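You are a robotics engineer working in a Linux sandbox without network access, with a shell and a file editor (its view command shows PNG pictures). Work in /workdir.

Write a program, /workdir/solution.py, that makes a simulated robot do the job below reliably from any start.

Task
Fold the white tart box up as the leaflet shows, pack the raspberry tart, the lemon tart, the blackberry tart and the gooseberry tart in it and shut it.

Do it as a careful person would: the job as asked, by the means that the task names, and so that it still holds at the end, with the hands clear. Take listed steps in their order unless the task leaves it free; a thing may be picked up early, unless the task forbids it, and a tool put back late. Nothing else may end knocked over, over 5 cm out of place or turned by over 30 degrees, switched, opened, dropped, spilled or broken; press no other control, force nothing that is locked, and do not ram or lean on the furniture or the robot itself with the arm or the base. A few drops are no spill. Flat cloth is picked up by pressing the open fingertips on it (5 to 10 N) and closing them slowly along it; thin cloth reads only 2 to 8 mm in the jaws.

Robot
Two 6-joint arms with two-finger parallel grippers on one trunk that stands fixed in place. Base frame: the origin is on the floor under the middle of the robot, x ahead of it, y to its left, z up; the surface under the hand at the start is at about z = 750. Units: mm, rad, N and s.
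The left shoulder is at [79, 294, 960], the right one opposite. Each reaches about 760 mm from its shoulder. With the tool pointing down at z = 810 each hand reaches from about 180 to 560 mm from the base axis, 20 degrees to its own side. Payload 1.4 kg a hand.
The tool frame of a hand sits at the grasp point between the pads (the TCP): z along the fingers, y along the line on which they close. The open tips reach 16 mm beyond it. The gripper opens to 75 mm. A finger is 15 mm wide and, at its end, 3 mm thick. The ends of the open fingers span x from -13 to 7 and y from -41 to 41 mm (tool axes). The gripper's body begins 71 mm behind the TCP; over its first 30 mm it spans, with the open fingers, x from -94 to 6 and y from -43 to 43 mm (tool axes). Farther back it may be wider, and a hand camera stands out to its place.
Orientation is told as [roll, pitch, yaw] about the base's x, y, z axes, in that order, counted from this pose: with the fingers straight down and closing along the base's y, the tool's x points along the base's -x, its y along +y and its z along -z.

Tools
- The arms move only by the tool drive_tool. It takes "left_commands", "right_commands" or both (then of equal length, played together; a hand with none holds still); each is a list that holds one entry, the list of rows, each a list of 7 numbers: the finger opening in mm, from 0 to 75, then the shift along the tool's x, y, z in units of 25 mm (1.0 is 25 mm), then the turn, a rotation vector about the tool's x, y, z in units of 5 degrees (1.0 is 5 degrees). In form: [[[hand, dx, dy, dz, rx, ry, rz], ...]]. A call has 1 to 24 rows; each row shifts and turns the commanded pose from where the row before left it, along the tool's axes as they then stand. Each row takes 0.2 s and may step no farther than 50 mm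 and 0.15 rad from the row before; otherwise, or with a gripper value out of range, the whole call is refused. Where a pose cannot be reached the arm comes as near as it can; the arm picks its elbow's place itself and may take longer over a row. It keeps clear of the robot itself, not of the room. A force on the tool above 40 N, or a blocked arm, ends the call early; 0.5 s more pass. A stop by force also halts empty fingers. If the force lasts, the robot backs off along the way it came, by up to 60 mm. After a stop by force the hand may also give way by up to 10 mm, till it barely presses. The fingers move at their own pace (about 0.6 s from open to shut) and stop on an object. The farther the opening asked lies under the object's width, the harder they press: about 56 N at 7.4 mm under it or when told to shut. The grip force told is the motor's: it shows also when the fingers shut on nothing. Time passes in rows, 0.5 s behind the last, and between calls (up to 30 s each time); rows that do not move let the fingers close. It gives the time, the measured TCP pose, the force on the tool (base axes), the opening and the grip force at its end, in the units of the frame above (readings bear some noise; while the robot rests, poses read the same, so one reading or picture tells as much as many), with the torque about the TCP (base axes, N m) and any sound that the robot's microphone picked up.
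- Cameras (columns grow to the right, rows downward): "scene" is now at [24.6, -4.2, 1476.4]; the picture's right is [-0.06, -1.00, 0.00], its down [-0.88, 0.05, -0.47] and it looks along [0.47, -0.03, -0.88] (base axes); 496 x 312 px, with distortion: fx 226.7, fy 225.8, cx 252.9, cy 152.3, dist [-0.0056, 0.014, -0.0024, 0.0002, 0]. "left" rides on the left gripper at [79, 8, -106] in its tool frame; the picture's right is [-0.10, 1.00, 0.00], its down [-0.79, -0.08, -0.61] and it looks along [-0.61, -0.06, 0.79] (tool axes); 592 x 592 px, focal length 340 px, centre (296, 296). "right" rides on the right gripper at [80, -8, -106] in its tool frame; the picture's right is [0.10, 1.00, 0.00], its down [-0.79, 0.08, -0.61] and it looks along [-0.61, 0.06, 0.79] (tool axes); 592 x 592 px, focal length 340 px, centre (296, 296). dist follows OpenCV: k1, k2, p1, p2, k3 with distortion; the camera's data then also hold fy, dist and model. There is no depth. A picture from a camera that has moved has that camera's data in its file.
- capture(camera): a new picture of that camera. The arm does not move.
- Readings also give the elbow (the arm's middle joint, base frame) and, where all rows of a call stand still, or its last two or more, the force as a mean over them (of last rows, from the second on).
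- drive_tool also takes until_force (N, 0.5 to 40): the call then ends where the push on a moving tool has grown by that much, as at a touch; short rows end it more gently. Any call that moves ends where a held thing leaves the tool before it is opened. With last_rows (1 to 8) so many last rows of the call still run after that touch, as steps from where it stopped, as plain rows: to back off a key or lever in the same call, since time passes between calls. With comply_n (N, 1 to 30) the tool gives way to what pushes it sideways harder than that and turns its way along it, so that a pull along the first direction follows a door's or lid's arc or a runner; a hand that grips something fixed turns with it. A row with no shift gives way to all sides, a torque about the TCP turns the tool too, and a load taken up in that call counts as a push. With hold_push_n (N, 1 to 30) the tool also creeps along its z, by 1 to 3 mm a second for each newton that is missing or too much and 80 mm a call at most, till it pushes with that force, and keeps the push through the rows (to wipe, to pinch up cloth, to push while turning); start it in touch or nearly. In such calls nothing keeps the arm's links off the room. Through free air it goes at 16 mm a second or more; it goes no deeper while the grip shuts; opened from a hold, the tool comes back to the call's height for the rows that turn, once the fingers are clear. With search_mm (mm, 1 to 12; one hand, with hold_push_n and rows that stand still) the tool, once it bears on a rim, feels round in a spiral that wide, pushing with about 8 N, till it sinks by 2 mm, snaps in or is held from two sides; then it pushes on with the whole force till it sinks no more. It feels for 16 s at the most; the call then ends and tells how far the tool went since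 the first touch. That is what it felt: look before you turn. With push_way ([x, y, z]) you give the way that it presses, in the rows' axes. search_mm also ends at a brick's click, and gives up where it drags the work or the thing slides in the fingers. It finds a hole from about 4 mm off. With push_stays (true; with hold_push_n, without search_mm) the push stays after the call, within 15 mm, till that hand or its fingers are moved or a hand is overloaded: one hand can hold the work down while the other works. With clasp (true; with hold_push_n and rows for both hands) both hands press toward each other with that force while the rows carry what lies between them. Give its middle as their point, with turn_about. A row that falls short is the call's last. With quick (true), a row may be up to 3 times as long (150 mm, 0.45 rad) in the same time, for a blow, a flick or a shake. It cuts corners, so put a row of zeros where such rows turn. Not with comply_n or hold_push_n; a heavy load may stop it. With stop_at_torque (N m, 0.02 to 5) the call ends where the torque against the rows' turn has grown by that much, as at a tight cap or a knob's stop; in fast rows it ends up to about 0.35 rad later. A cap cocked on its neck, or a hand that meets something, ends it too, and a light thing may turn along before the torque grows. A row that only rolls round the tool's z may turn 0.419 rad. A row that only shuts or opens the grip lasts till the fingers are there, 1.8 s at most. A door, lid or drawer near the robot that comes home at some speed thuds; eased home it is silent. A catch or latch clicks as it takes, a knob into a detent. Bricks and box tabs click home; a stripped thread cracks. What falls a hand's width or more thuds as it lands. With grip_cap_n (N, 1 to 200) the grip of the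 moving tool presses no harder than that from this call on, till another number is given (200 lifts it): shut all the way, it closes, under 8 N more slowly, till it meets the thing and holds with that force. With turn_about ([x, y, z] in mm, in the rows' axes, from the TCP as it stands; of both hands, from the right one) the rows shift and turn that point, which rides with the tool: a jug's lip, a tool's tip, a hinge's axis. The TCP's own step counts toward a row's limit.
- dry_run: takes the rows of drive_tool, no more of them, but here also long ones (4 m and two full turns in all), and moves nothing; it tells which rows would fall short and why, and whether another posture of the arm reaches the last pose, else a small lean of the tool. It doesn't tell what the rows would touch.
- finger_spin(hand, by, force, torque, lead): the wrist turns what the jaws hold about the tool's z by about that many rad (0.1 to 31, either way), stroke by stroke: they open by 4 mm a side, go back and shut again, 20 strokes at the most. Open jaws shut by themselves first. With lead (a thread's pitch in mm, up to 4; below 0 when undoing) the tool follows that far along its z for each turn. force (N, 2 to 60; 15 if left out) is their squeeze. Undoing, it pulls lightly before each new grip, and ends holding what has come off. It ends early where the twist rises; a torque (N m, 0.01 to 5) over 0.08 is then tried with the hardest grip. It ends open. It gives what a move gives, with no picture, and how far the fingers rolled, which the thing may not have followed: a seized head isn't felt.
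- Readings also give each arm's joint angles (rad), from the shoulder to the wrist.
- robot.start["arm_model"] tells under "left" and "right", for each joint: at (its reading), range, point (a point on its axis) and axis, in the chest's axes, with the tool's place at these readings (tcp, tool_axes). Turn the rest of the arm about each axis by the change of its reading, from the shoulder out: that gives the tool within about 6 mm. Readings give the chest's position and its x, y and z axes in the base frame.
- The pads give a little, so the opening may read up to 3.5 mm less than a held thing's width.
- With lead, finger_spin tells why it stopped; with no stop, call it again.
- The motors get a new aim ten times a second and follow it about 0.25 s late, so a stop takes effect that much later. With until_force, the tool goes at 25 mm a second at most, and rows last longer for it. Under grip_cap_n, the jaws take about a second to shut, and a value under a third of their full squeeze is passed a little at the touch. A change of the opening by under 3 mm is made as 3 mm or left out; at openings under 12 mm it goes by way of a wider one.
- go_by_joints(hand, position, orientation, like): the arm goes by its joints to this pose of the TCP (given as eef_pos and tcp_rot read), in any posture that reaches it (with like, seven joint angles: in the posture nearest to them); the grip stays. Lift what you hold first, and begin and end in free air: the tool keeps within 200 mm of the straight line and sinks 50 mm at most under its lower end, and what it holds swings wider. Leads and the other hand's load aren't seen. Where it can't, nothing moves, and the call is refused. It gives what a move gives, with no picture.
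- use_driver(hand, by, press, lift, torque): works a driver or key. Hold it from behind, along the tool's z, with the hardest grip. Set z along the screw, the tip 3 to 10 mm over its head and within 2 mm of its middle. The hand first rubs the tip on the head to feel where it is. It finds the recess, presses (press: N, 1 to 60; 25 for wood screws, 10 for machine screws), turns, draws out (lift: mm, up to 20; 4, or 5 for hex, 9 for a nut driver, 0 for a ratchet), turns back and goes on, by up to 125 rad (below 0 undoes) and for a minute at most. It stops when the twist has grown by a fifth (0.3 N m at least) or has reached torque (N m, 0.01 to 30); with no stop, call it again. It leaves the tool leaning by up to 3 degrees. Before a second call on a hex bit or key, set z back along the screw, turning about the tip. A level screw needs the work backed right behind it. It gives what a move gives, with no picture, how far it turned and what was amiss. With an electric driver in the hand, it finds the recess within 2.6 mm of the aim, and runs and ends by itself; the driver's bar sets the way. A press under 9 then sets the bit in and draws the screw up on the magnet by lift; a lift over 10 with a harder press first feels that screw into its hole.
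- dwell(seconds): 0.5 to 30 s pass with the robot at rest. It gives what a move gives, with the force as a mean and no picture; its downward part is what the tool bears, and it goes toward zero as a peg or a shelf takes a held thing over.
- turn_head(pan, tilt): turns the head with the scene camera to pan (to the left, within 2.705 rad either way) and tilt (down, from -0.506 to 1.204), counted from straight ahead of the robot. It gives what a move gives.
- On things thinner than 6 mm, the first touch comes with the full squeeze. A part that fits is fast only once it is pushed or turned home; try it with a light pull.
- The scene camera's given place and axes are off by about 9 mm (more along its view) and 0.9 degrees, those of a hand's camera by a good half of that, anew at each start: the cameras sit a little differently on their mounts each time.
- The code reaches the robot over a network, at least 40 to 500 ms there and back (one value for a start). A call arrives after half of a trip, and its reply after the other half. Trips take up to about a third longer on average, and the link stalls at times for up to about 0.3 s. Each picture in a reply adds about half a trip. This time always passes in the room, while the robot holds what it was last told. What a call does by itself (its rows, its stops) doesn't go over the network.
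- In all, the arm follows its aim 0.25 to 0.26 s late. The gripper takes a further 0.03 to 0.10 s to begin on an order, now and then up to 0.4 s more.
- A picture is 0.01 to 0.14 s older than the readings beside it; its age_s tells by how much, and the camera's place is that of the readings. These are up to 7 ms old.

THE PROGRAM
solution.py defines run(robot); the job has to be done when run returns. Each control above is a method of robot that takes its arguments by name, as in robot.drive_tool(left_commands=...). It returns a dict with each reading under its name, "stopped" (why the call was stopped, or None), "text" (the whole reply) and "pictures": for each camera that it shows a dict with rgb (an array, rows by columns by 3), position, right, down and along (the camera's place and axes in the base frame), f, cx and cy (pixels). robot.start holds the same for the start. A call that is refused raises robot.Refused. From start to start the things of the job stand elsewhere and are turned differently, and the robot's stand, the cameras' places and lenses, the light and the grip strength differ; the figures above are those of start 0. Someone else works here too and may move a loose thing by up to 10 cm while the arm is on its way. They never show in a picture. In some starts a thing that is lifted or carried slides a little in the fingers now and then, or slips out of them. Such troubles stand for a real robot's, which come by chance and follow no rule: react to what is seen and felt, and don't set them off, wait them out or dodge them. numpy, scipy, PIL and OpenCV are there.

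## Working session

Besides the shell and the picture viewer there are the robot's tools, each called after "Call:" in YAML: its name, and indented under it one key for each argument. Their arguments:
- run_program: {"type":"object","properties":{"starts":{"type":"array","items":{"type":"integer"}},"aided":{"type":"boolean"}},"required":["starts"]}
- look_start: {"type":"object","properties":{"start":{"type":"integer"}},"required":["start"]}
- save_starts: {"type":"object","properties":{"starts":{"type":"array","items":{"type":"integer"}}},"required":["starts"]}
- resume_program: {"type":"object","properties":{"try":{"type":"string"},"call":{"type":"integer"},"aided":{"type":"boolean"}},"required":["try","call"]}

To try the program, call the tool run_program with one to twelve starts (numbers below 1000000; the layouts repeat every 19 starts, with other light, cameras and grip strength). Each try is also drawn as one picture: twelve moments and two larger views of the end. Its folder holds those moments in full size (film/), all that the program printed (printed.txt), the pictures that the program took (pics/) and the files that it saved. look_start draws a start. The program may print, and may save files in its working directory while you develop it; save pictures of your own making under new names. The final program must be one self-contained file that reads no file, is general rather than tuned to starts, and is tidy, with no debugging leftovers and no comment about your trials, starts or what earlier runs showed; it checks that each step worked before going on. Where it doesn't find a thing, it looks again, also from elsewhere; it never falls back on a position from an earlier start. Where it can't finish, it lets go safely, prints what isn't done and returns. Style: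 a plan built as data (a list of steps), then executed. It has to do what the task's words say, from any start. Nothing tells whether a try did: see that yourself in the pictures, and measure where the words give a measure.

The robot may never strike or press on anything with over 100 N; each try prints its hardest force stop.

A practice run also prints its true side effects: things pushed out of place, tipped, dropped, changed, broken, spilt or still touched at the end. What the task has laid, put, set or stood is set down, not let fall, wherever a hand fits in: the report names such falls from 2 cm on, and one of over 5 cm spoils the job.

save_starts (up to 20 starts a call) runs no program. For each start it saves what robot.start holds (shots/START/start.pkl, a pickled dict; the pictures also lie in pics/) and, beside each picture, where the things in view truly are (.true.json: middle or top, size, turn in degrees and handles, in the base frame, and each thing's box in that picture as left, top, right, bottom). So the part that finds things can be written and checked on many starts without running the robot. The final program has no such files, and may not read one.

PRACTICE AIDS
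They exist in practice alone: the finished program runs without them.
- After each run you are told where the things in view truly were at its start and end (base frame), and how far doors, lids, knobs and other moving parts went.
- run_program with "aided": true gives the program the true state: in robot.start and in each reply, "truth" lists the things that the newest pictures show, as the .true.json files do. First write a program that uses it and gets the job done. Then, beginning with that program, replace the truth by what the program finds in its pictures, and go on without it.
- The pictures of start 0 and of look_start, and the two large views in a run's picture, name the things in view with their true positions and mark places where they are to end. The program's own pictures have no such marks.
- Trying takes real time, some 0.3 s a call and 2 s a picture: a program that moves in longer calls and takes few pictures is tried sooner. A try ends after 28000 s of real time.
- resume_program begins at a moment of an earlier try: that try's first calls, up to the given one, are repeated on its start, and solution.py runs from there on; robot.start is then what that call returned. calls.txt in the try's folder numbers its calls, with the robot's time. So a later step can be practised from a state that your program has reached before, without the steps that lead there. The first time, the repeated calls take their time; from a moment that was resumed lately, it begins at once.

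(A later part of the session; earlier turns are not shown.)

```bash
cd /workdir && cat fin/3_vision.py
```

```text
# ---------------------------------------------------------------- seeing


class View:
    """A picture without distortion, its camera's pose and how unsure that is (rad, mm)."""

    def __init__(self, picture):
        self.focal = float(picture["f"])
        self.centre = np.array([picture["cx"], picture["cy"]], float)
        self.rgb = np.ascontiguousarray(picture["rgb"])
        if "dist" in picture:
            lens = np.array([[self.focal, 0, self.centre[0]], [0, picture["fy"], self.centre[1]], [0, 0, 1]])
            plain = np.array([[self.focal, 0, self.centre[0]], [0, self.focal, self.centre[1]], [0, 0, 1]])
            self.rgb = cv2.undistort(self.rgb, lens, np.array(picture["dist"], float), None, plain)
        axes = np.array([picture["right"], picture["down"], picture["along"]]).T
        self.pose, self.spread = (np.array(picture["position"], float), orthonormal(axes)), np.repeat([0.02, 5.0], 3)
        self.size = np.array(self.rgb.shape[1::-1])
        light = np.log(cv2.GaussianBlur(self.rgb.astype(np.float32), (0, 0), 0.7) + 10)
        # Green and blue against red: these tell the card from the wood also in shadows.
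        self.tint = light[..., 1:] - light[..., :1]
        self.hidden, self.backed = np.zeros(self.rgb.shape[:2], bool), np.ones(self.rgb.shape[:2], bool)
        self.tone, self.wood, self.white = None, None, None

    def project(self, points, pose=None):
        position, rotation = pose or self.pose
        local = (points - position) @ rotation
        return local[..., :2] / np.maximum(local[..., 2:], 1e-3) * self.focal + self.centre

    def at(self, image, pixels):
        """An image's values at these pixels, or at the nearest ones in it."""
        columns, rows = np.moveaxis(np.clip(pixels + 0.5, 0, self.size - 1).astype(int), -1, 0)
        return image[rows, columns]

    def shows(self, points, pose=None, border=4):
        """Whether points lie in the picture and not behind the robot."""
        pixels = self.project(points, pose)
        return ((pixels > border) & (pixels < self.size - 1 - border)).all(-1) & ~self.at(self.hidden, pixels)

    def hide(self, balls):
        """Marks what these balls cover."""
        mask, depths = self.hidden.astype(np.uint8), (balls[:, :3] - self.pose[0]) @ self.pose[1][:, 2]
        for pixel, depth, radius in zip(self.project(balls[:, :3]), depths, balls[:, 3]):
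            if depth > radius + 5:
                stretch = np.hypot(1, np.linalg.norm(pixel - self.centre) / self.focal)
                if stretch < 3:
                    size = int(self.focal * radius * stretch / np.sqrt(depth ** 2 - radius ** 2)) + 1
                    cv2.circle(mask, (int(pixel[0]), int(pixel[1])), size, 1, -1)
        self.hidden = mask > 0

    def grade(self, is_wood):
        """Finds the pixels with bare table behind them, and sets the tone: 0 for wood, 1 for lit card."""
        pixels = np.stack(np.meshgrid(*(np.arange(1.5, count, 4) for count in self.size)), -1)
        rays = np.dstack([(pixels - self.centre) / self.focal, np.ones(pixels.shape[:2])]) @ self.pose[1].T
        ground = self.pose[0] + rays * (TABLE - self.pose[0][2]) / np.minimum(rays[..., 2:], -1e-3)
        self.backed = cv2.resize(is_wood(ground).astype(np.uint8), tuple(self.size), interpolation=cv2.INTER_NEAREST) > 0
        tints = self.tint[self.backed & ~self.hidden]
        self.tone = np.zeros(self.hidden.shape, np.float32)
        if len(tints) > 500:
            level = np.percentile(tints[:, 1], [8, 97]).mean()
            self.wood, self.white = np.median(tints[tints[:, 1] <= level], 0), np.median(tints[tints[:, 1] >= level], 0)
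            self.tone = (self.tint[..., 1] - self.wood[1]) / max(self.white[1] - self.wood[1], 0.15)

    def silhouette(self, box, shape, pose=None):
        """The pixels that the card covers."""
        position, rotation = pose or self.pose
        mask = np.zeros(self.hidden.shape, np.uint8)
        for faces in shape.solids():
            corners = [corner for face in faces for corner in in_front(box.world(face), position, rotation[:, 2])]
            if len(corners) > 2:
                pixels = np.round(self.project(np.array(corners), pose) * 4).astype(np.int32)
                cv2.fillConvexPoly(mask, cv2.convexHull(pixels), 1, shift=2)
        return mask > 0


def in_front(polygon, position, along):
    """The part of a polygon that lies before a camera."""
    depth = (polygon - position) @ along - 15
    kept = []
    for i in range(len(polygon)):
        if depth[i - 1] * depth[i] < 0:
            kept.append(polygon[i] + (polygon[i - 1] - polygon[i]) * depth[i] / (depth[i] - depth[i - 1]))
        if depth[i] >= 0:
            kept.append(polygon[i])
    return kept


class Outline:
    """Those edge samples of the card that a camera sees against the background."""

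    def __init__(self, view, pose, box, shape, skip=()):
        points, out, normals = shape.edges()

        def pixels_of(shift):
            return view.project(box.world(points + shift), pose)

        pixels = pixels_of(0)
        tangent = pixels_of(np.cross(out, normals)) - pixels
        length = np.linalg.norm(tangent, axis=1) + 1e-9
        across = np.c_[-tangent[:, 1], tangent[:, 0]] / length[:, None]
        across *= np.sign(((pixels_of(out) - pixels) * across).sum(1))[:, None]
        points = points + normals * np.sign(((pixels_of(normals) - pixels) * across).sum(1))[:, None] * CARD / 2
        pixels, covered = pixels_of(0), view.silhouette(box, shape, pose)
        depth = (box.world(points) - pose[0]) @ pose[1][:, 2]
        seen = view.shows(box.world(points), pose, 8) & (depth > 30) & ~np.isin(OWNERS, list(skip))
        seen &= ~view.at(covered, pixels + 2 * across) & ~view.at(covered, pixels + 4 * across)
        self.points, self.pixels, self.across, self.owners = points[seen], pixels[seen], across[seen], OWNERS[seen]
        self.scale, self.weight = view.focal / depth[seen], np.minimum(length[seen], 1.0)
        self.backed = view.at(view.backed, self.pixels + 3 * self.across)

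    def nearest_steps(self, view, reach):
        """The strongest step from card to wood within reach (pixels) of each sample, and a weight for it."""
        offsets = np.arange(-reach - 1.5, reach + 1.51, 0.25)
        line = self.pixels[:, None] + self.across[:, None] * offsets[None, :, None]
        profile = np.maximum(map_coordinates(view.tone, [line[..., 1], line[..., 0]], order=1, mode="nearest"), -0.15)
        steps = profile[:, :-12] - profile[:, 12:]
        best, height = steps.argmax(1), steps.max(1)
        inner = profile[np.arange(len(best)), best]
        weight = np.clip(height / 0.45, 0, 1) * (height > 0.12) * (inner > 0.25) * (best > 0) * (best < steps.shape[1] - 1)
        return self.pixels + self.across * offsets[6:-6][best][:, None], weight * np.where(self.backed, 1.0, 0.3)


class Fit:
    """The card's place and folds and the cameras' poses, fitted to the card's edges in some pictures.

    slack tells how unsure the place is (mm, mm, degrees), loose how unsure the named creases are (degrees).
    """

    def __init__(self, views, box, shape, slack, loose, skip=()):
        self.views, self.poses, self.box, self.shape = views, [view.pose for view in views], box, shape
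        self.loose, self.skip, self.first = list(loose), skip, np.r_[box.values, [shape[name] for name in loose]]
        self.prior = np.concatenate([slack, list(loose.values())] + [view.spread for view in views]) ** -2.0
        self.shares, self.lengths = np.zeros(len(views)), np.zeros(len(views))
        self.covariance = np.diag(1 / self.prior)

    def departure(self, change):
        """How far all unknowns have come from their first guesses."""
        own = np.r_[self.box.values, np.array([self.shape[name] for name in self.loose]) + change] - self.first
        return np.concatenate([own] + [np.r_[rotvec(rotation @ view.pose[1].T), position - view.pose[0]]
                                       for view, (position, rotation) in zip(self.views, self.poses)])

    def misses(self, i, outline, found, motions, change):
        """How far a picture's samples lie from the steps found for them, and how the unknowns move them."""
        view, (position, rotation), count = self.views[i], self.poses[i], len(self.first)
        points = self.box.world(outline.points + motions @ change)
        local, across = (points - position) @ rotation, outline.across
        pull = np.c_[across, -(across * local[:, :2]).sum(1) / local[:, 2]] * view.focal / local[:, 2:] @ rotation.T
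        jac = np.zeros((len(points), len(self.prior)))
        jac[:, :2], jac[:, 2] = pull[:, :2], np.radians(np.cross(points - self.box.origin, pull)[:, 2])
        jac[:, 3:count] = np.einsum("ni,nik->nk", pull @ self.box.rotation, motions)
        jac[:, count + 6 * i:count + 6 * i + 6] = np.c_[np.cross(pull, points - position), -pull]
        return ((view.project(points, self.poses[i]) - found) * across).sum(1), jac

    def refine(self, *reaches):
        """Draws the outlines onto the edges within ever smaller reaches (mm)."""
        for reach in reaches:
            matches, change = [], np.zeros(len(self.loose))
            for i, view in enumerate(self.views):
                outline = Outline(view, self.poses[i], self.box, self.shape, self.skip)
                self.shares[i] = self.lengths[i] = 0
                if len(outline.points) >= 10:
                    pixels = max(2.5, round(reach * np.median(outline.scale)))
                    motions = np.zeros(outline.points.shape + (len(self.loose),))
                    for k, name in enumerate(self.loose):
                        motions[..., k] = self.shape.motion(name, outline.points, outline.owners)
                    matches.append((i, outline, *outline.nearest_steps(view, pixels), pixels, motions))
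            for _ in range(3):
                information, slope = np.diag(self.prior), self.prior * self.departure(change)
                for i, outline, found, weight, pixels, motions in matches:
                    miss, jac = self.misses(i, outline, found, motions, change)
                    trust = weight * outline.weight / (1 + (miss / max(pixels / 4, 0.8, outline.scale.mean() * 0.7)) ** 2) / 4
                    information, slope = information + jac.T @ (jac * trust[:, None]), slope + jac.T @ (trust * miss)
                    hits = (np.abs(miss) < 1.0 + outline.scale) & (weight > 0)
                    self.lengths[i] = 4.0 * hits.sum()
                    self.shares[i] = hits.sum() / max((hits | outline.backed).sum(), 20)
                self.covariance = np.linalg.inv(information)
                step = -self.covariance @ slope
                self.box, change = Frame(*(self.box.values + step[:3])), change + step[3:len(self.first)]
                self.poses = [(position + part[3:], turn(part[:3]) @ rotation)
                              for (position, rotation), part in zip(self.poses, step[len(self.first):].reshape(-1, 6))]
            self.shape = self.shape.but({name: self.shape[name] + more for name, more in zip(self.loose, change)})
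        return self

    def scan(self, name, angles):
        """Sets a crease to that one of these angles at which the card covers most card and least wood."""
        total = np.zeros(len(angles))
        for view, pose in zip(self.views, self.poses):
            votes = np.clip((view.tone - 0.35) * 5, -1, 1) * ~view.hidden
            votes = np.where(view.backed, votes, np.minimum(votes, 0))
            area = (np.linalg.norm(self.box.world(self.shape.point(name, PANELS[name].hinge)) - pose[0]) / view.focal) ** 2
            for k, angle in enumerate(angles):
                total[k] += area * votes[view.silhouette(self.box, self.shape.but({name: angle}), pose)].sum()
        best = angles[(total - 4 * np.abs(angles - self.shape[name])).argmax()]
        self.shape, self.first[3 + self.loose.index(name)] = self.shape.but({name: best}), best


def spread_of(reach, step):
    return np.arange(-round(reach / step), round(reach / step) + 1) * step


def align(view, box, shape, reach, swing, skip=()):
    """Fits the card in one picture when it may have slid by reach (mm) and turned by swing (degrees)."""
    slack, outline = [reach, reach, swing], Outline(view, view.pose, box, shape, skip)
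    if len(outline.points) < 10:
        return Fit([view], box, shape, slack, {}, skip)
    scale = np.percentile(outline.scale, 75)
    step = max(min(reach / 8, 14), 2 / scale)
    some = slice(None, None, len(outline.points) // 100 + 1)
    outward = np.c_[outline.across, np.zeros(len(outline.across))] @ view.pose[1].T @ box.rotation
    outward *= (0.8 * step * scale / outline.scale)[:, None]
    pairs = np.array([outline.points - outward, outline.points + outward])[:, some]
    pivot = np.average(outline.points, 0, outline.scale ** 2) * [1, 1, 0]
    smooth = cv2.GaussianBlur(np.clip(view.tone, 0.2, 0.7), (0, 0), 0.4 * step * scale)
    smooth[view.hidden] = smooth[[0, -1]] = smooth[:, [0, -1]] = np.nan
    shifts = np.array([(x, y, 0) for x, y in product(spread_of(reach, step), repeat=2)])
    places, scores = [], []
    for yaw in box.values[2] + spread_of(swing, step / 2.8):
        origins = box.world(pivot) + shifts - about(EZ, yaw) @ pivot
        inner, outer = view.at(smooth, view.project((pairs @ about(EZ, yaw).T)[:, None] + origins[:, None]))
        scores.append(np.nan_to_num(inner - outer) @ outline.weight[some])
        places.append(np.c_[origins[:, :2], np.full(len(origins), yaw)])
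    places, scores, fits = np.concatenate(places), np.concatenate(scores), []
    while len(fits) < 4 and not (fits and fits[-1].shares[0] > 0.8):
        best = places[scores.argmax()]
        scores[np.linalg.norm((places - best) * [1, 1, 2.8], axis=1) < 2.5 * step] = -np.inf
        fits.append(Fit([view], box, shape, slack, {}, skip))
        fits[-1].box = Frame(*best)
        fits[-1].refine(2 * step, 1.2 * step, 0.7 * step, 2, 2)
    return max(fits, key=lambda fit: fit.shares[0] * np.sqrt(fit.lengths[0]))


def locate(views, box, shape, reach, swing, unsure):
    """Fits the card in several pictures; unsure gives the range of angles for creases that may be anywhere."""
    skip = {kin for name in unsure for kin in family(name)}
    views = sorted(views, key=lambda view: -Outline(view, view.pose, box, shape, skip).backed.sum())
    aligned = []
    for view in views:
        guess = (aligned[0].box, shape, 18, 4) if aligned else (box, shape, reach, swing)
        fit = align(view, *guess, skip)
        if fit.shares[0] > 0.5 and fit.lengths[0] > (60 if aligned else 150):
            aligned.append(fit)
    if not aligned:
        raise Trouble("the box is not where it should be")
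    loose = {name: 2.0 for name in PANELS if shape[name] != 0} | dict.fromkeys(unsure, 8.0)
    fit = Fit([one.views[0] for one in aligned], box, shape, [reach, reach, swing], loose)
    fit.box = aligned[0].box
    fit.poses = [(fit.box.world(one.box.local(one.poses[0][0])), fit.box.rotation @ one.box.rotation.T @ one.poses[0][1])
                 for one in aligned]
    for name, (low, high) in unsure.items():
        fit.scan(name, np.arange(low, high + 1, 4.0))
    return fit.refine(7, 5, 3, 2, 2)


def find_finger_tips(pictures):
    """The pixels of the two open finger tips, from pictures with changing backgrounds."""
    value = np.median([cv2.GaussianBlur(rgb.max(2).astype(np.float32), (0, 0), 0.6) for rgb in pictures], 0)
    tips = []
    for left in (140, 330):
        window = cv2.resize(value[210:330, left:left + 120], None, fx=4, fy=4, interpolation=cv2.INTER_LINEAR)
        level = (np.percentile(window, 4) + np.percentile(window, 70)) / 2
        _, labels = cv2.connectedComponents((window < level).astype(np.uint8))
        lowest = labels[-1][labels[-1] > 0]
        if not len(lowest):
            return None
        rows, columns = np.nonzero(labels == np.bincount(lowest).argmax())
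        if rows.min() < 8:
            return None
        tips.append([left + (columns[rows <= rows.min() + 10].mean() - 1.5) / 4, 210 + (rows.min() - 2) / 4])
    return np.array(tips)
```

```bash
cd /workdir && cat src/c_arm.py src/d_rig.py src/dev.py mkx.py x l2 fake.py
```

```text
def hand_balls(width):
    """The hand as balls (x, y, z, radius) in the tool frame."""
    finger = [(1, 1, 12, 4), (-3, 2, 0, 7), (-1, 4, -16, 7), (-16, 4, -14, 8), (-2, 6, -34, 9), (-22, 7, -32, 10),
              (-38, 7, -36, 9), (-3, 10, -54, 10), (-28, 10, -54, 12), (-56, 10, -54, 11), (-84, 10, -60, 11)]
    balls = [(x, side * (y + width / 2), z, r) for x, y, z, r in finger for side in (-1, 1)]
    balls += [(x, y, -80, 17) for x in (-10, -44, -78) for y in (-28, 0, 28)]
    balls += [(-44, 0, z, 31) for z in (-112, -140, -168)] + [(79, 0, -112, 21), (45, 0, -120, 9), (15, 0, -122, 9)]
    return np.array(balls, float)


def gap_between(a, b):
    """The least distance between two sets of balls."""
    return (np.linalg.norm(a[:, None, :3] - b[None, :, :3], axis=2) - a[:, None, 3] - b[None, :, 3]).min()


class Arm:
    """One arm: its command, and the errors between what its motors read and where it truly is."""

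    # Joint offsets, sag of three joints per N m, turn and shift of the camera on its mount.
    PRIOR = np.r_[np.zeros(6), 0.0012, 0.0016, 0.0065, np.zeros(6)]
    SPREAD = np.r_[np.full(6, 0.035), 0.0007, 0.0007, 0.002, np.full(3, 0.007), np.full(3, 4.0)]
    TIP_CORNER = np.array([5.9, 1.7, 15.7])

    def __init__(self, start, hand):
        self.hand, self.chain = hand, Chain(start, hand)
        self.errors = self.PRIOR.copy()
        self.command = read_pose(start, hand)
        self.q, self.lead = self.joints(start), np.zeros(6)
        view = View(start["pictures"][hand])
        position, rotation = self.command
        self.mount = rotation.T @ (view.position - position), rotation.T @ view.rotation
        self.sightings, self.touches, self.tips = [], [], None

    def joints(self, reply):
        q = np.array(reply[self.hand + "_joint angles"])[Chain.JOINTS]
        exact = self.chain.inverse(*read_pose(reply, self.hand), q)
        return q if exact is None else exact

    def bend(self, weight, errors):
        return errors[:6] + np.r_[0, errors[6:9], 0, 0] * weight

    def true_pose(self, q, errors=None, weight=None):
        errors = self.errors if errors is None else errors
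        weight = self.chain.weight(q) if weight is None else weight
        return self.chain.forward(q + self.bend(weight, errors))[:2]

    def camera_on(self, pose, errors=None):
        errors = self.errors if errors is None else errors
        return pose[0] + pose[1] @ (self.mount[0] + errors[12:]), pose[1] @ self.mount[1] @ turn(errors[9:12])

    def solve(self, position, rotation, q):
        """The motor angles that truly put the TCP at this pose, or None."""
        bend = self.bend(self.chain.weight(q), self.errors)
        true = self.chain.inverse(position, rotation, q + bend)
        return None if true is None else true - self.bend(self.chain.weight(true - bend), self.errors)

    def balls(self, q, width):
        """The hand, wrist and forearm as balls in the base frame."""
        position, rotation, points, _ = self.chain.forward(q + self.errors[:6])
        balls = hand_balls(width)
        balls[:, :3] = balls[:, :3] @ rotation.T + position
        links = [np.r_[points[2] + (points[3] - points[2]) * share, 42] for share in np.linspace(0, 1, 7)]
        return np.vstack([balls, np.r_[points[4], 42], np.r_[(points[3] + points[4]) / 2, 40]] + links)

    def body_gap(self, q, width):
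        """How far the hand and wrist are from the robot's platform and from the arms' feet."""
        x, y, z, radius = self.balls(q, width)[:-7].T
        platform = np.hypot(np.maximum(x - 146, 0), np.maximum(z - 835, 0))
        foot = np.hypot(np.maximum(np.hypot(x - 60, np.abs(y) - 300) - 40, 0), np.maximum(z - 990, 0))
        return (np.minimum(platform, foot) - radius).min()

    def misfits(self, errors, box):
        """Everything that was seen and felt against the model, in standard deviations."""
        parts = [(errors - self.PRIOR) / self.SPREAD]
        for q, weight, position, rotation, whiten in self.sightings:
            p, r = self.camera_on(self.true_pose(q, errors, weight), errors)
            parts.append(whiten @ np.r_[rotvec(box.rotation.T @ r @ rotation.T), box.local(p) - position])
        for q, weight, corner, z in self.touches:
            p, r = self.true_pose(q, errors, weight)
            parts.append([((p + r @ corner)[2] - z) / 0.7])
        if self.tips is not None:
            view, pixels, width = self.tips
            corners = np.array([self.TIP_CORNER * [1, side, 1] + [0, side * width / 2, 0] for side in (-1, 1)])
            parts.append((view.project(corners, self.camera_on((np.zeros(3), np.eye(3)), errors)) - pixels).ravel() / 1.0)
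        return np.concatenate(parts)

    def add_sighting(self, q, fit):
        covariance = fit.covariance + np.diag([0.003 ** 2] * 3 + [0.8 ** 2] * 3)
        self.sightings.append((q, self.chain.weight(q), *fit.pose, np.linalg.inv(np.linalg.cholesky(covariance))))


def calibrate(arms, box, guess):
    """Fits both arms' errors and the blank's place to all sightings; gives the blank's frame."""
    spread = np.array([10.0, 10.0, 0.03])

    def misfits(x):
        frame = Frame(*x[30:])
        return np.concatenate([arm.misfits(x[15 * i:15 * i + 15], frame) for i, arm in enumerate(arms)]
                              + [(x[30:] - guess.values) / spread])

    x = np.concatenate([arm.errors for arm in arms] + [box.values])
    x = least_squares(misfits, x, x_scale=np.r_[Arm.SPREAD, Arm.SPREAD, spread], loss="soft_l1", f_scale=2.0, max_nfev=12).x
    for i, arm in enumerate(arms):
        arm.errors = x[15 * i:15 * i + 15]
    return Frame(*x[30:])
def attitude(yaw, lean=0.0, tilt=0.0):
    """A hand's rotation in the box frame, in degrees.

    At yaw 0 the fingers close along Y and the camera is on the -X side. Lean swings the finger tips away
    from the camera's side; tilt swings them toward the tool's +y.
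    """
    return about(EZ, yaw) @ about(EY, -lean) @ about(EX, tilt) @ DOWN


class Pose:
    """The middle of the finger tips, the hand's rotation, its opening and the force that it pushes with."""

    def __init__(self, tip, rotation, width=0.0, push=(0, 0, 0)):
        self.tip, self.rotation, self.width, self.push = np.array(tip, float), rotation, float(width), np.array(push, float)

    def but(self, tip=None, rotation=None, width=None, push=None, shift=(0, 0, 0)):
        return Pose((self.tip if tip is None else np.array(tip, float)) + shift, self.rotation if rotation is None else rotation,
                    self.width if width is None else width, self.push if push is None else push)

    def toward(self, other, share):
        return Pose(self.tip + (other.tip - self.tip) * share, self.rotation @ turn(rotvec(self.rotation.T @ other.rotation) * share),
                    self.width + (other.width - self.width) * share, self.push + (other.push - self.push) * share)


class Rig:
    """Moves the finger tips to true poses in the box frame."""

    def __init__(self, robot):
        self.robot, self.reply = robot, robot.start
        self.arms = {hand: Arm(robot.start, hand) for hand in HANDS}
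        self.box = Frame(400, 0, 0)
        self.trim = {hand: np.zeros(3) for hand in HANDS}
        self.goals = {hand: Pose(EZ, DOWN) for hand in HANDS}
        self.goals = {hand: self.where(hand) for hand in HANDS}

    def set_box(self, box):
        """Takes a new estimate of the box's frame; the hands stay where they are."""
        change = box.rotation.T @ self.box.rotation
        for hand, goal in self.goals.items():
            self.goals[hand] = Pose(box.local(self.box.world(goal.tip)), change @ goal.rotation, goal.width, change @ goal.push)
            self.trim[hand] = change @ self.trim[hand]
        self.box = box

    def joints(self, hand):
        """The joints' angles, less what the hand's push has bent them by."""
        arm = self.arms[hand]
        q = arm.joints(self.reply)
        return q - arm.chain.effort(q, self.box.rotation @ self.goals[hand].push) * Chain.HIDDEN_GIVE

    def where(self, hand):
        """The pose that the hand has got to."""
        arm = self.arms[hand]
        position, rotation = arm.true_pose(self.joints(hand))
        return Pose(self.box.local(position + rotation @ TIP), self.box.rotation.T @ rotation, self.reply[hand + "_width"])

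    def force(self, hand):
        return np.array(self.reply[hand + "_contact_force"]) @ self.box.rotation

    def joints_for(self, hand, pose, q, trim=np.zeros(3)):
        rotation = self.box.rotation @ pose.rotation
        return self.arms[hand].solve(self.box.world(pose.tip + trim) - rotation @ TIP, rotation, q)

    def fill(self, start, poses, speed, spin):
        """The poses with so many more between them that no row is longer than speed (mm) or spin (degrees)."""
        rows = []
        for pose in poses:
            length = max((np.linalg.norm(pose.tip - start.tip) + np.linalg.norm(pose.push - start.push)) / speed,
                         np.degrees(np.linalg.norm(rotvec(start.rotation.T @ pose.rotation))) / spin,
                         np.linalg.norm(pose.push - start.push) / 4)
            count = max(1, int(np.ceil(length - 1e-3)))
            rows += [start.toward(pose, (i + 1) / count) for i in range(count)]
            start = pose
        return rows

    def rows_for(self, hand, poses):
        """The rows of drive_tool for these poses, and the arm's state after each."""
        arm = self.arms[hand]
        (position, rotation), q, lead, rows, angles = arm.command, arm.q, arm.lead, [], []
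        for pose in poses:
            before, q = q, self.joints_for(hand, pose, q, self.trim[hand])
            if q is not None:
                lead = np.clip(lead + 2 * (q - before), -Chain.FRICTION, Chain.FRICTION)
                command = q + lead + arm.chain.effort(q, self.box.rotation @ pose.push) * (Chain.GIVE + Chain.HIDDEN_GIVE)
            if q is None or arm.chain.room(command) < 0.035:
                raise Trouble(f"the {hand} hand cannot reach {np.round(pose.tip)} of the box")
            p, r = arm.chain.forward(command)[:2]
            row = np.r_[np.clip(pose.width, 0, 75), rotation.T @ (p - position) / 25, rotvec(rotation.T @ r) / np.radians(5)]
            rows.append([float(value) for value in row])
            angles.append((q, lead, (p, r)))
            position, rotation = p, r
        return rows, angles

    def move(self, paths, speed=35.0, spin=6.5, rest=0, **options):
        """Takes each hand through its list of poses; says whether no stop came in between."""
        poses = {hand: self.fill(self.goals[hand], path, speed, spin) for hand, path in paths.items()}
        count = max(map(len, poses.values())) + rest
        poses = {hand: path + path[-1:] * (count - len(path)) for hand, path in poses.items()}
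        planned = {hand: self.rows_for(hand, path) for hand, path in poses.items()}
        for first in range(0, count, 24):
            last = min(first + 24, count)
            commands = {hand + "_commands": [rows[first:last]] for hand, (rows, _) in planned.items()}
            self.reply = self.robot.drive_tool(**commands, **options)
            short = [hand for hand in paths if f"{hand} hand out of reach" in self.reply["text"]]
            for hand, (rows, angles) in planned.items():
                arm = self.arms[hand]
                (arm.q, arm.lead, arm.command), self.goals[hand] = angles[last - 1], poses[hand][last - 1]
                if self.reply["stopped"] or hand in short:
                    self.take_over(hand)
            self.after(list(paths))
            if short:
                raise Trouble(f"the {short[0]} arm is in the robot's own way")
            if self.reply["stopped"]:
                return False
        return True

    def take_over(self, hand):
        """Goes on from where the hand is, after a call that was cut short."""
        arm = self.arms[hand]
        arm.q, arm.command = arm.joints(self.reply), read_pose(self.reply, hand)
        arm.lead, self.trim[hand] = np.zeros(6), np.zeros(3)
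        self.goals[hand] = self.goals[hand].but(push=np.zeros(3))
        self.goals[hand] = self.where(hand).but(width=self.goals[hand].width)

    def after(self, hands):
        pass

    def go(self, hand, *path, **options):
        return self.move({hand: list(path)}, **options)

    def settle(self, hand, within=1.0, rounds=3, axes=(1, 1, 1)):
        """Shifts the command until the tips rest at their goal despite the joints' friction."""
        for _ in range(rounds):
            miss = (self.goals[hand].tip - self.where(hand).tip) * axes
            if np.linalg.norm(miss) < within:
                return
            self.trim[hand] = np.clip(self.trim[hand] + 0.7 * miss, -12, 12)
            self.go(hand, self.goals[hand])

    def look(self, camera):
        """A new picture; a hand's camera is put where the calibration has it."""
        view = View(self.robot.capture(camera=camera)["pictures"][camera])
        if camera in HANDS:
            arm = self.arms[camera]
            view.position, view.rotation = arm.camera_on(arm.true_pose(self.joints(camera)))
        return view
import pickle
BOTH = REC = True
np.set_printoptions(linewidth=200, suppress=True, precision=1)
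SHORT = {'right side': 'NS', 'left side': 'FS', 'right front ear': 'NFe', 'left front ear': 'FFe', 'right back ear': 'NBe', 'left back ear': 'FBe',
         'front wall': 'FW', 'wall top': 'WT', 'inner wall': 'IW', 'back wall': 'BW', 'lid': 'LID', 'right lid wing': 'NW', 'left lid wing': 'FWg', 'lid flap': 'FL'}
def say(*a):
    with open('log.txt', 'a') as f: print(*a, file=f)
def tbox(r):
    t = [t for t in r.get('truth', []) if t['name'] == 'white tart box']
    return t[0] if t else None
def angles(r):
    return {SHORT[t['name'][15:]]: t['now'] for t in r.get('truth', []) if 'now' in t and t['name'][15:] in SHORT}
class Spy:
    def __init__(s, robot): s.r = robot; s.n = 0; s.start = robot.start; s.Refused = robot.Refused; s.last = robot.start
    def __getattr__(s, k):
        f = getattr(s.r, k)
        def g(*a, **kw):
            s.n += 1; s.last = f(*a, **kw); return s.last
        return g
def dev_after(self, hands):
    r = self.reply; b = tbox(r)
    if REC:
      with open('rec.pkl', 'ab') as f: pickle.dump(dict(n=self.robot.n, hands=hands, r={k: v for k, v in r.items() if k != 'pictures'}, q={h: a.q for h, a in self.arms.items()}, m={h: a.joints(r) for h, a in self.arms.items()}), f)
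    o = f"#{self.robot.n}"
    for h in HANDS:
        g, w = self.goals[h], self.where(h)
        if h not in hands and (w.tip[2] > 60 or not BOTH): continue
        o += f" {h[0]} g{g.tip.round(0).astype(int).tolist()} e{(w.tip-g.tip).round(1).tolist()} w{w.width:.0f} F{self.force(h).round(0).astype(int).tolist()} r{np.degrees(rotvec(w.rotation@g.rotation.T)).round(0).astype(int).tolist()} M{(np.array(r[h+'_ft_torque'])@self.box.rotation*100).round().astype(int).tolist()} G{r[h+'_gripper_force']:.0f}".replace(', ', ',')
    if b: o += f" B{int(b['centre'][0])},{int(b['centre'][1])},{int(b['centre'][2])},{int((b['yaw']) % 360 - 180)}" + (f" tilt{b['tilt']}" if b['tilt'] else '')
    o += ' ' + ' '.join(f"{k}{v:.0f}" for k, v in sorted(angles(r).items()) if abs(v) >= 1)
    snd = [l for l in r['text'].split('\n') if not l.startswith(('stops so far', 't:', 'left_', 'right_', 'chest', 'head pan', 'left joints allow', 'right joints allow', 'stopped'))]
    say(o, r['stopped'] or '', *snd); checkpoint(self, 'at', quiet=True)
Rig.after = dev_after
def dev_calibrate(rig, n=6):
    b = tbox(rig.robot.start); guess = Frame(b['centre'][0], b['centre'][1], np.radians(b['yaw'] - 180)); rig.set_box(guess)
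    park = {h: Pose(rig.box.local([230, 400 * s, 930]), rig.box.rotation.T @ attitude(0), 75) for h, s in (('left', 1), ('right', -1))}
    rig.park = park
    rig.move({h: [park[h]] for h in HANDS}); rig.look('scene')
    rng = np.random.default_rng(1)
    for h in HANDS[::-1]:
        arm = rig.arms[h]; pics = []
        while len(pics) < n:
            T = np.array([rng.uniform(-60, 60), rng.uniform(-150, 60) if h == 'right' else rng.uniform(0, 120), 0])
            W = rig.box.world(T) - arm.chain.points[0]; az = np.degrees(np.arctan2(W[1], W[0]) - rig.box.values[2])
            R = attitude(az, rng.uniform(0, 25)) @ DOWN @ attitude(np.linspace(-80, 80, n)[len(pics)], rng.uniform(-10, 15), rng.uniform(-20, 20))
            tip = T - R @ np.array([-0.3, 0, 0.95]) * rng.uniform(190, 300) - R @ np.array([79, 0, -122])
            if tip[2] < 40 or tip[0] > 90: continue
            try: qs = rig.rows_for(h, rig.fill(rig.goals[h], [Pose(tip, R, 75), park[h]], 35, 7))[1]
            except Trouble: continue
            if min(arm.body_gap(q, 75) for q, *_ in qs) < 45: continue
            rig.go(h, Pose(tip, R, 75)); v = rig.look(h); pics.append(v.rgb)
            f = fit_camera(v, rig.box, 0.12)
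            if f.share > 0.7: arm.add_sighting(arm.joints(rig.reply), f)
        arm.tips = v, find_finger_tips(pics), rig.reply[h + '_width']
        rig.go(h, park[h])
    rig.set_box(calibrate(list(rig.arms.values()), rig.box, guess))
    for h in HANDS: rig.goals[h] = rig.where(h)
    checkpoint(rig, 'cal')
import base64, io
RESUME = None
class _P(pickle.Pickler):
    def persistent_id(s, o): return 'spy' if isinstance(o, Spy) else None
    def reducer_override(s, o):
        if isinstance(o, type) and o.__name__ in globals() and globals()[o.__name__] is o and o.__module__ == __name__:
            return eval, (f"__import__('builtins').DEVG['{o.__name__}']",)
        return NotImplemented
import builtins; builtins.DEVG = globals()
def checkpoint(rig, name, extra=None, quiet=False):
    reply = rig.reply; rig.reply = {k: v for k, v in reply.items() if k != 'pictures'}
    for a in rig.arms.values():
        if a.tips is not None: a.tips[0].rgb = None
    f = io.BytesIO(); _P(f).dump((rig, rig.robot.n, extra)); rig.reply = reply
    open(f'ck_{name}_{rig.robot.n}.pkl', 'wb').write(f.getvalue())
    if not quiet: say('== checkpoint', name, rig.robot.n)
def restore(robot):
    spy = Spy(robot)
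    class U(pickle.Unpickler):
        def persistent_load(s, pid): return spy
    rig, spy.n, extra = U(io.BytesIO(base64.b64decode(RESUME))).load()
    if not hasattr(rig, 'goals'):
        rig.trim = {h: np.zeros(3) for h in HANDS}; rig.goals = {h: Pose(EZ, DOWN) for h in HANDS}; rig.goals = {h: rig.where(h) for h in HANDS}; rig.park = {h: Pose(*p, 75) for h, p in rig.park.items()}
    for a in rig.arms.values():
        if not hasattr(a, 'lead'): a.lead = np.zeros(6)
    return rig, extra
def from_truth(rig):
    b = tbox(rig.reply) or tbox(rig.robot.last)
    if not b: return
    rig.set_box(Frame(b['centre'][0], b['centre'][1], np.radians(b['yaw'] % 360 - 180)))

MINE={'NS':'near side','FS':'far side','NFe':'near front ear','FFe':'far front ear','NBe':'near back ear','FBe':'far back ear','FW':'front wall','WT':'wall top','IW':'inner wall','BW':'back wall','LID':'lid','NW':'near wing','FWg':'far wing','FL':'flap'}
def draw_fit(f):
    im=f.view.rgb[...,::-1].copy(); o=f.outline(); found,w=nearest_steps(f.white,o.pixels,o.across,2.5); miss=np.abs(((found-o.pixels)*o.across).sum(1))
    for p,ok in zip(o.pixels,(miss<1.3)&(w>0)): cv2.circle(im,tuple((p*4).astype(int)),5,(0,160,0) if ok else (0,0,255),-1,cv2.LINE_AA,2)
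    cv2.putText(im,'%.2f %d'%(f.share,f.count),(5,20),0,.7,(255,0,255),2); return im
"""mkx.py [run-glob checkpoint]: builds solution.py from src + dev + exp.py"""
import sys,glob,base64
s='\n\n'.join(open(f).read() for f in sorted(glob.glob('src/[a-z]_*.py'))+['src/dev.py','exp.py'])
if len(sys.argv)>2:
    f=sorted(glob.glob(f'runs/{sys.argv[1]}*/ck_'+(f'at_{sys.argv[2]}.pkl' if sys.argv[2].isdigit() else f'{sys.argv[2]}_*.pkl')))[-1]; print(f)
    s+=f"\nRESUME={base64.b64encode(open(f,'rb').read())!r}\n"
open('solution.py','w').write(s); compile(s,'s','exec')
#!/bin/bash
# x RUN CALL < body : builds an experiment
cat crease.py > exp.py; echo "def run(robot):
    rig,_=restore(robot); h='right'" >> exp.py; sed 's/^/    /' >> exp.py; python3 mkx.py $1 $2 && python3 fake.py
#!/bin/bash
W=${W:-200} S="s/ M\[[^ ]*//g; s/ r\[[^ ]*//g; s/ tilt\[.*\]//; s/\.[0-9]([],])/\1/g; s/ [FN]Be[0-9]+//g; ${L2X} s/ G[0-9]+//g; s/( l g.*) r g\[[^B]*/\1 /" ./lg $1 $2
"""kinematic stand-in: checks reach and arm-arm clearance of a resumed experiment"""
import runpy,sys,os,numpy as np,pickle,traceback
G=runpy.run_path('solution.py'); g=G['run'].__globals__
os.makedirs('/tmp/fk',exist_ok=True); os.chdir('/tmp/fk'); open('log.txt','w')
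class Fake:
    class Refused(Exception): pass
    start={}
    def rep(s):
        r={'text':'','stopped':None,'t':0}
        for h,a in s.rig.arms.items():
            p,R=a.chain.forward(a.q)[:2]
            r[h+'_eef_pos']=p; r[h+'_tcp_rot']=g['Rotation'].from_matrix(R@g['DOWN']).as_euler('xyz'); r[h+'_joint angles']=np.insert(a.q,2,0)
            r[h+'_width']=s.rig.goals[h].width; r[h+'_contact_force']=[0,0,0]; r[h+'_gripper_force']=0; r[h+'_ft_torque']=[0,0,0]
        return r
    def __getattr__(s,k): return lambda **kw: s.rep()
F=Fake(); old=g['restore']
def restore(robot):
    rig,e=old(robot); F.rig=rig; A0.update(oa(rig.reply)); return rig,e
import collections; A0={}; oa=g['angles']; g['angles']=lambda r:collections.defaultdict(lambda:30.,A0); g['restore']=restore; g['checkpoint']=lambda *a,**k:None
Rig=g['Rig']; rows_for=Rig.rows_for; pend={}
def rf(self,hand,poses):
    o=rows_for(self,hand,poses); pend[hand]=o; return o
Rig.rows_for=rf
def after(self,hands):
    self.reply=F.rep(); n=len(pend[hands[0]][0]); worst=1e9; low=1e9
    for i in range(n):
        B=[a.balls(pend[h][1][i][0],pend[h][0][i][0]) if h in hands else a.balls(a.q,self.goals[h].width) for h,a in self.arms.items()]
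        worst=min(worst,g['gap_between'](*B)); low=min([low]+[(b[4:,2]-b[4:,3]).min()-750 for b,h in zip(B,self.arms) if not self.goals[h].push.any()])
    body=min(self.arms[h].body_gap(x[0],40) for h in hands for x in pend[h][1])
    if worst<30 or low<-1 or body<30: print('call',self.robot.n,hands,'gap',round(worst),'low',round(low),'body',round(body))
if 'drag' in g:
    od=g['drag']
    def nd(rig,h,x,y,th,*a,**k): od(rig,h,x,y,th,*a,**k); rig.set_box(g['Frame'](x,y,np.radians(th)))
    g['drag']=nd
Rig.after=after; Rig.look=lambda s,c: s.robot.capture(camera=c)
try: G['run'](F); print('fake ok')
except Exception as e: print('FAKE FAIL',repr(e),[f'{f.name}:{f.line[:80]}' for f in traceback.extract_tb(e.__traceback__)[1:-2]][-3:])
```

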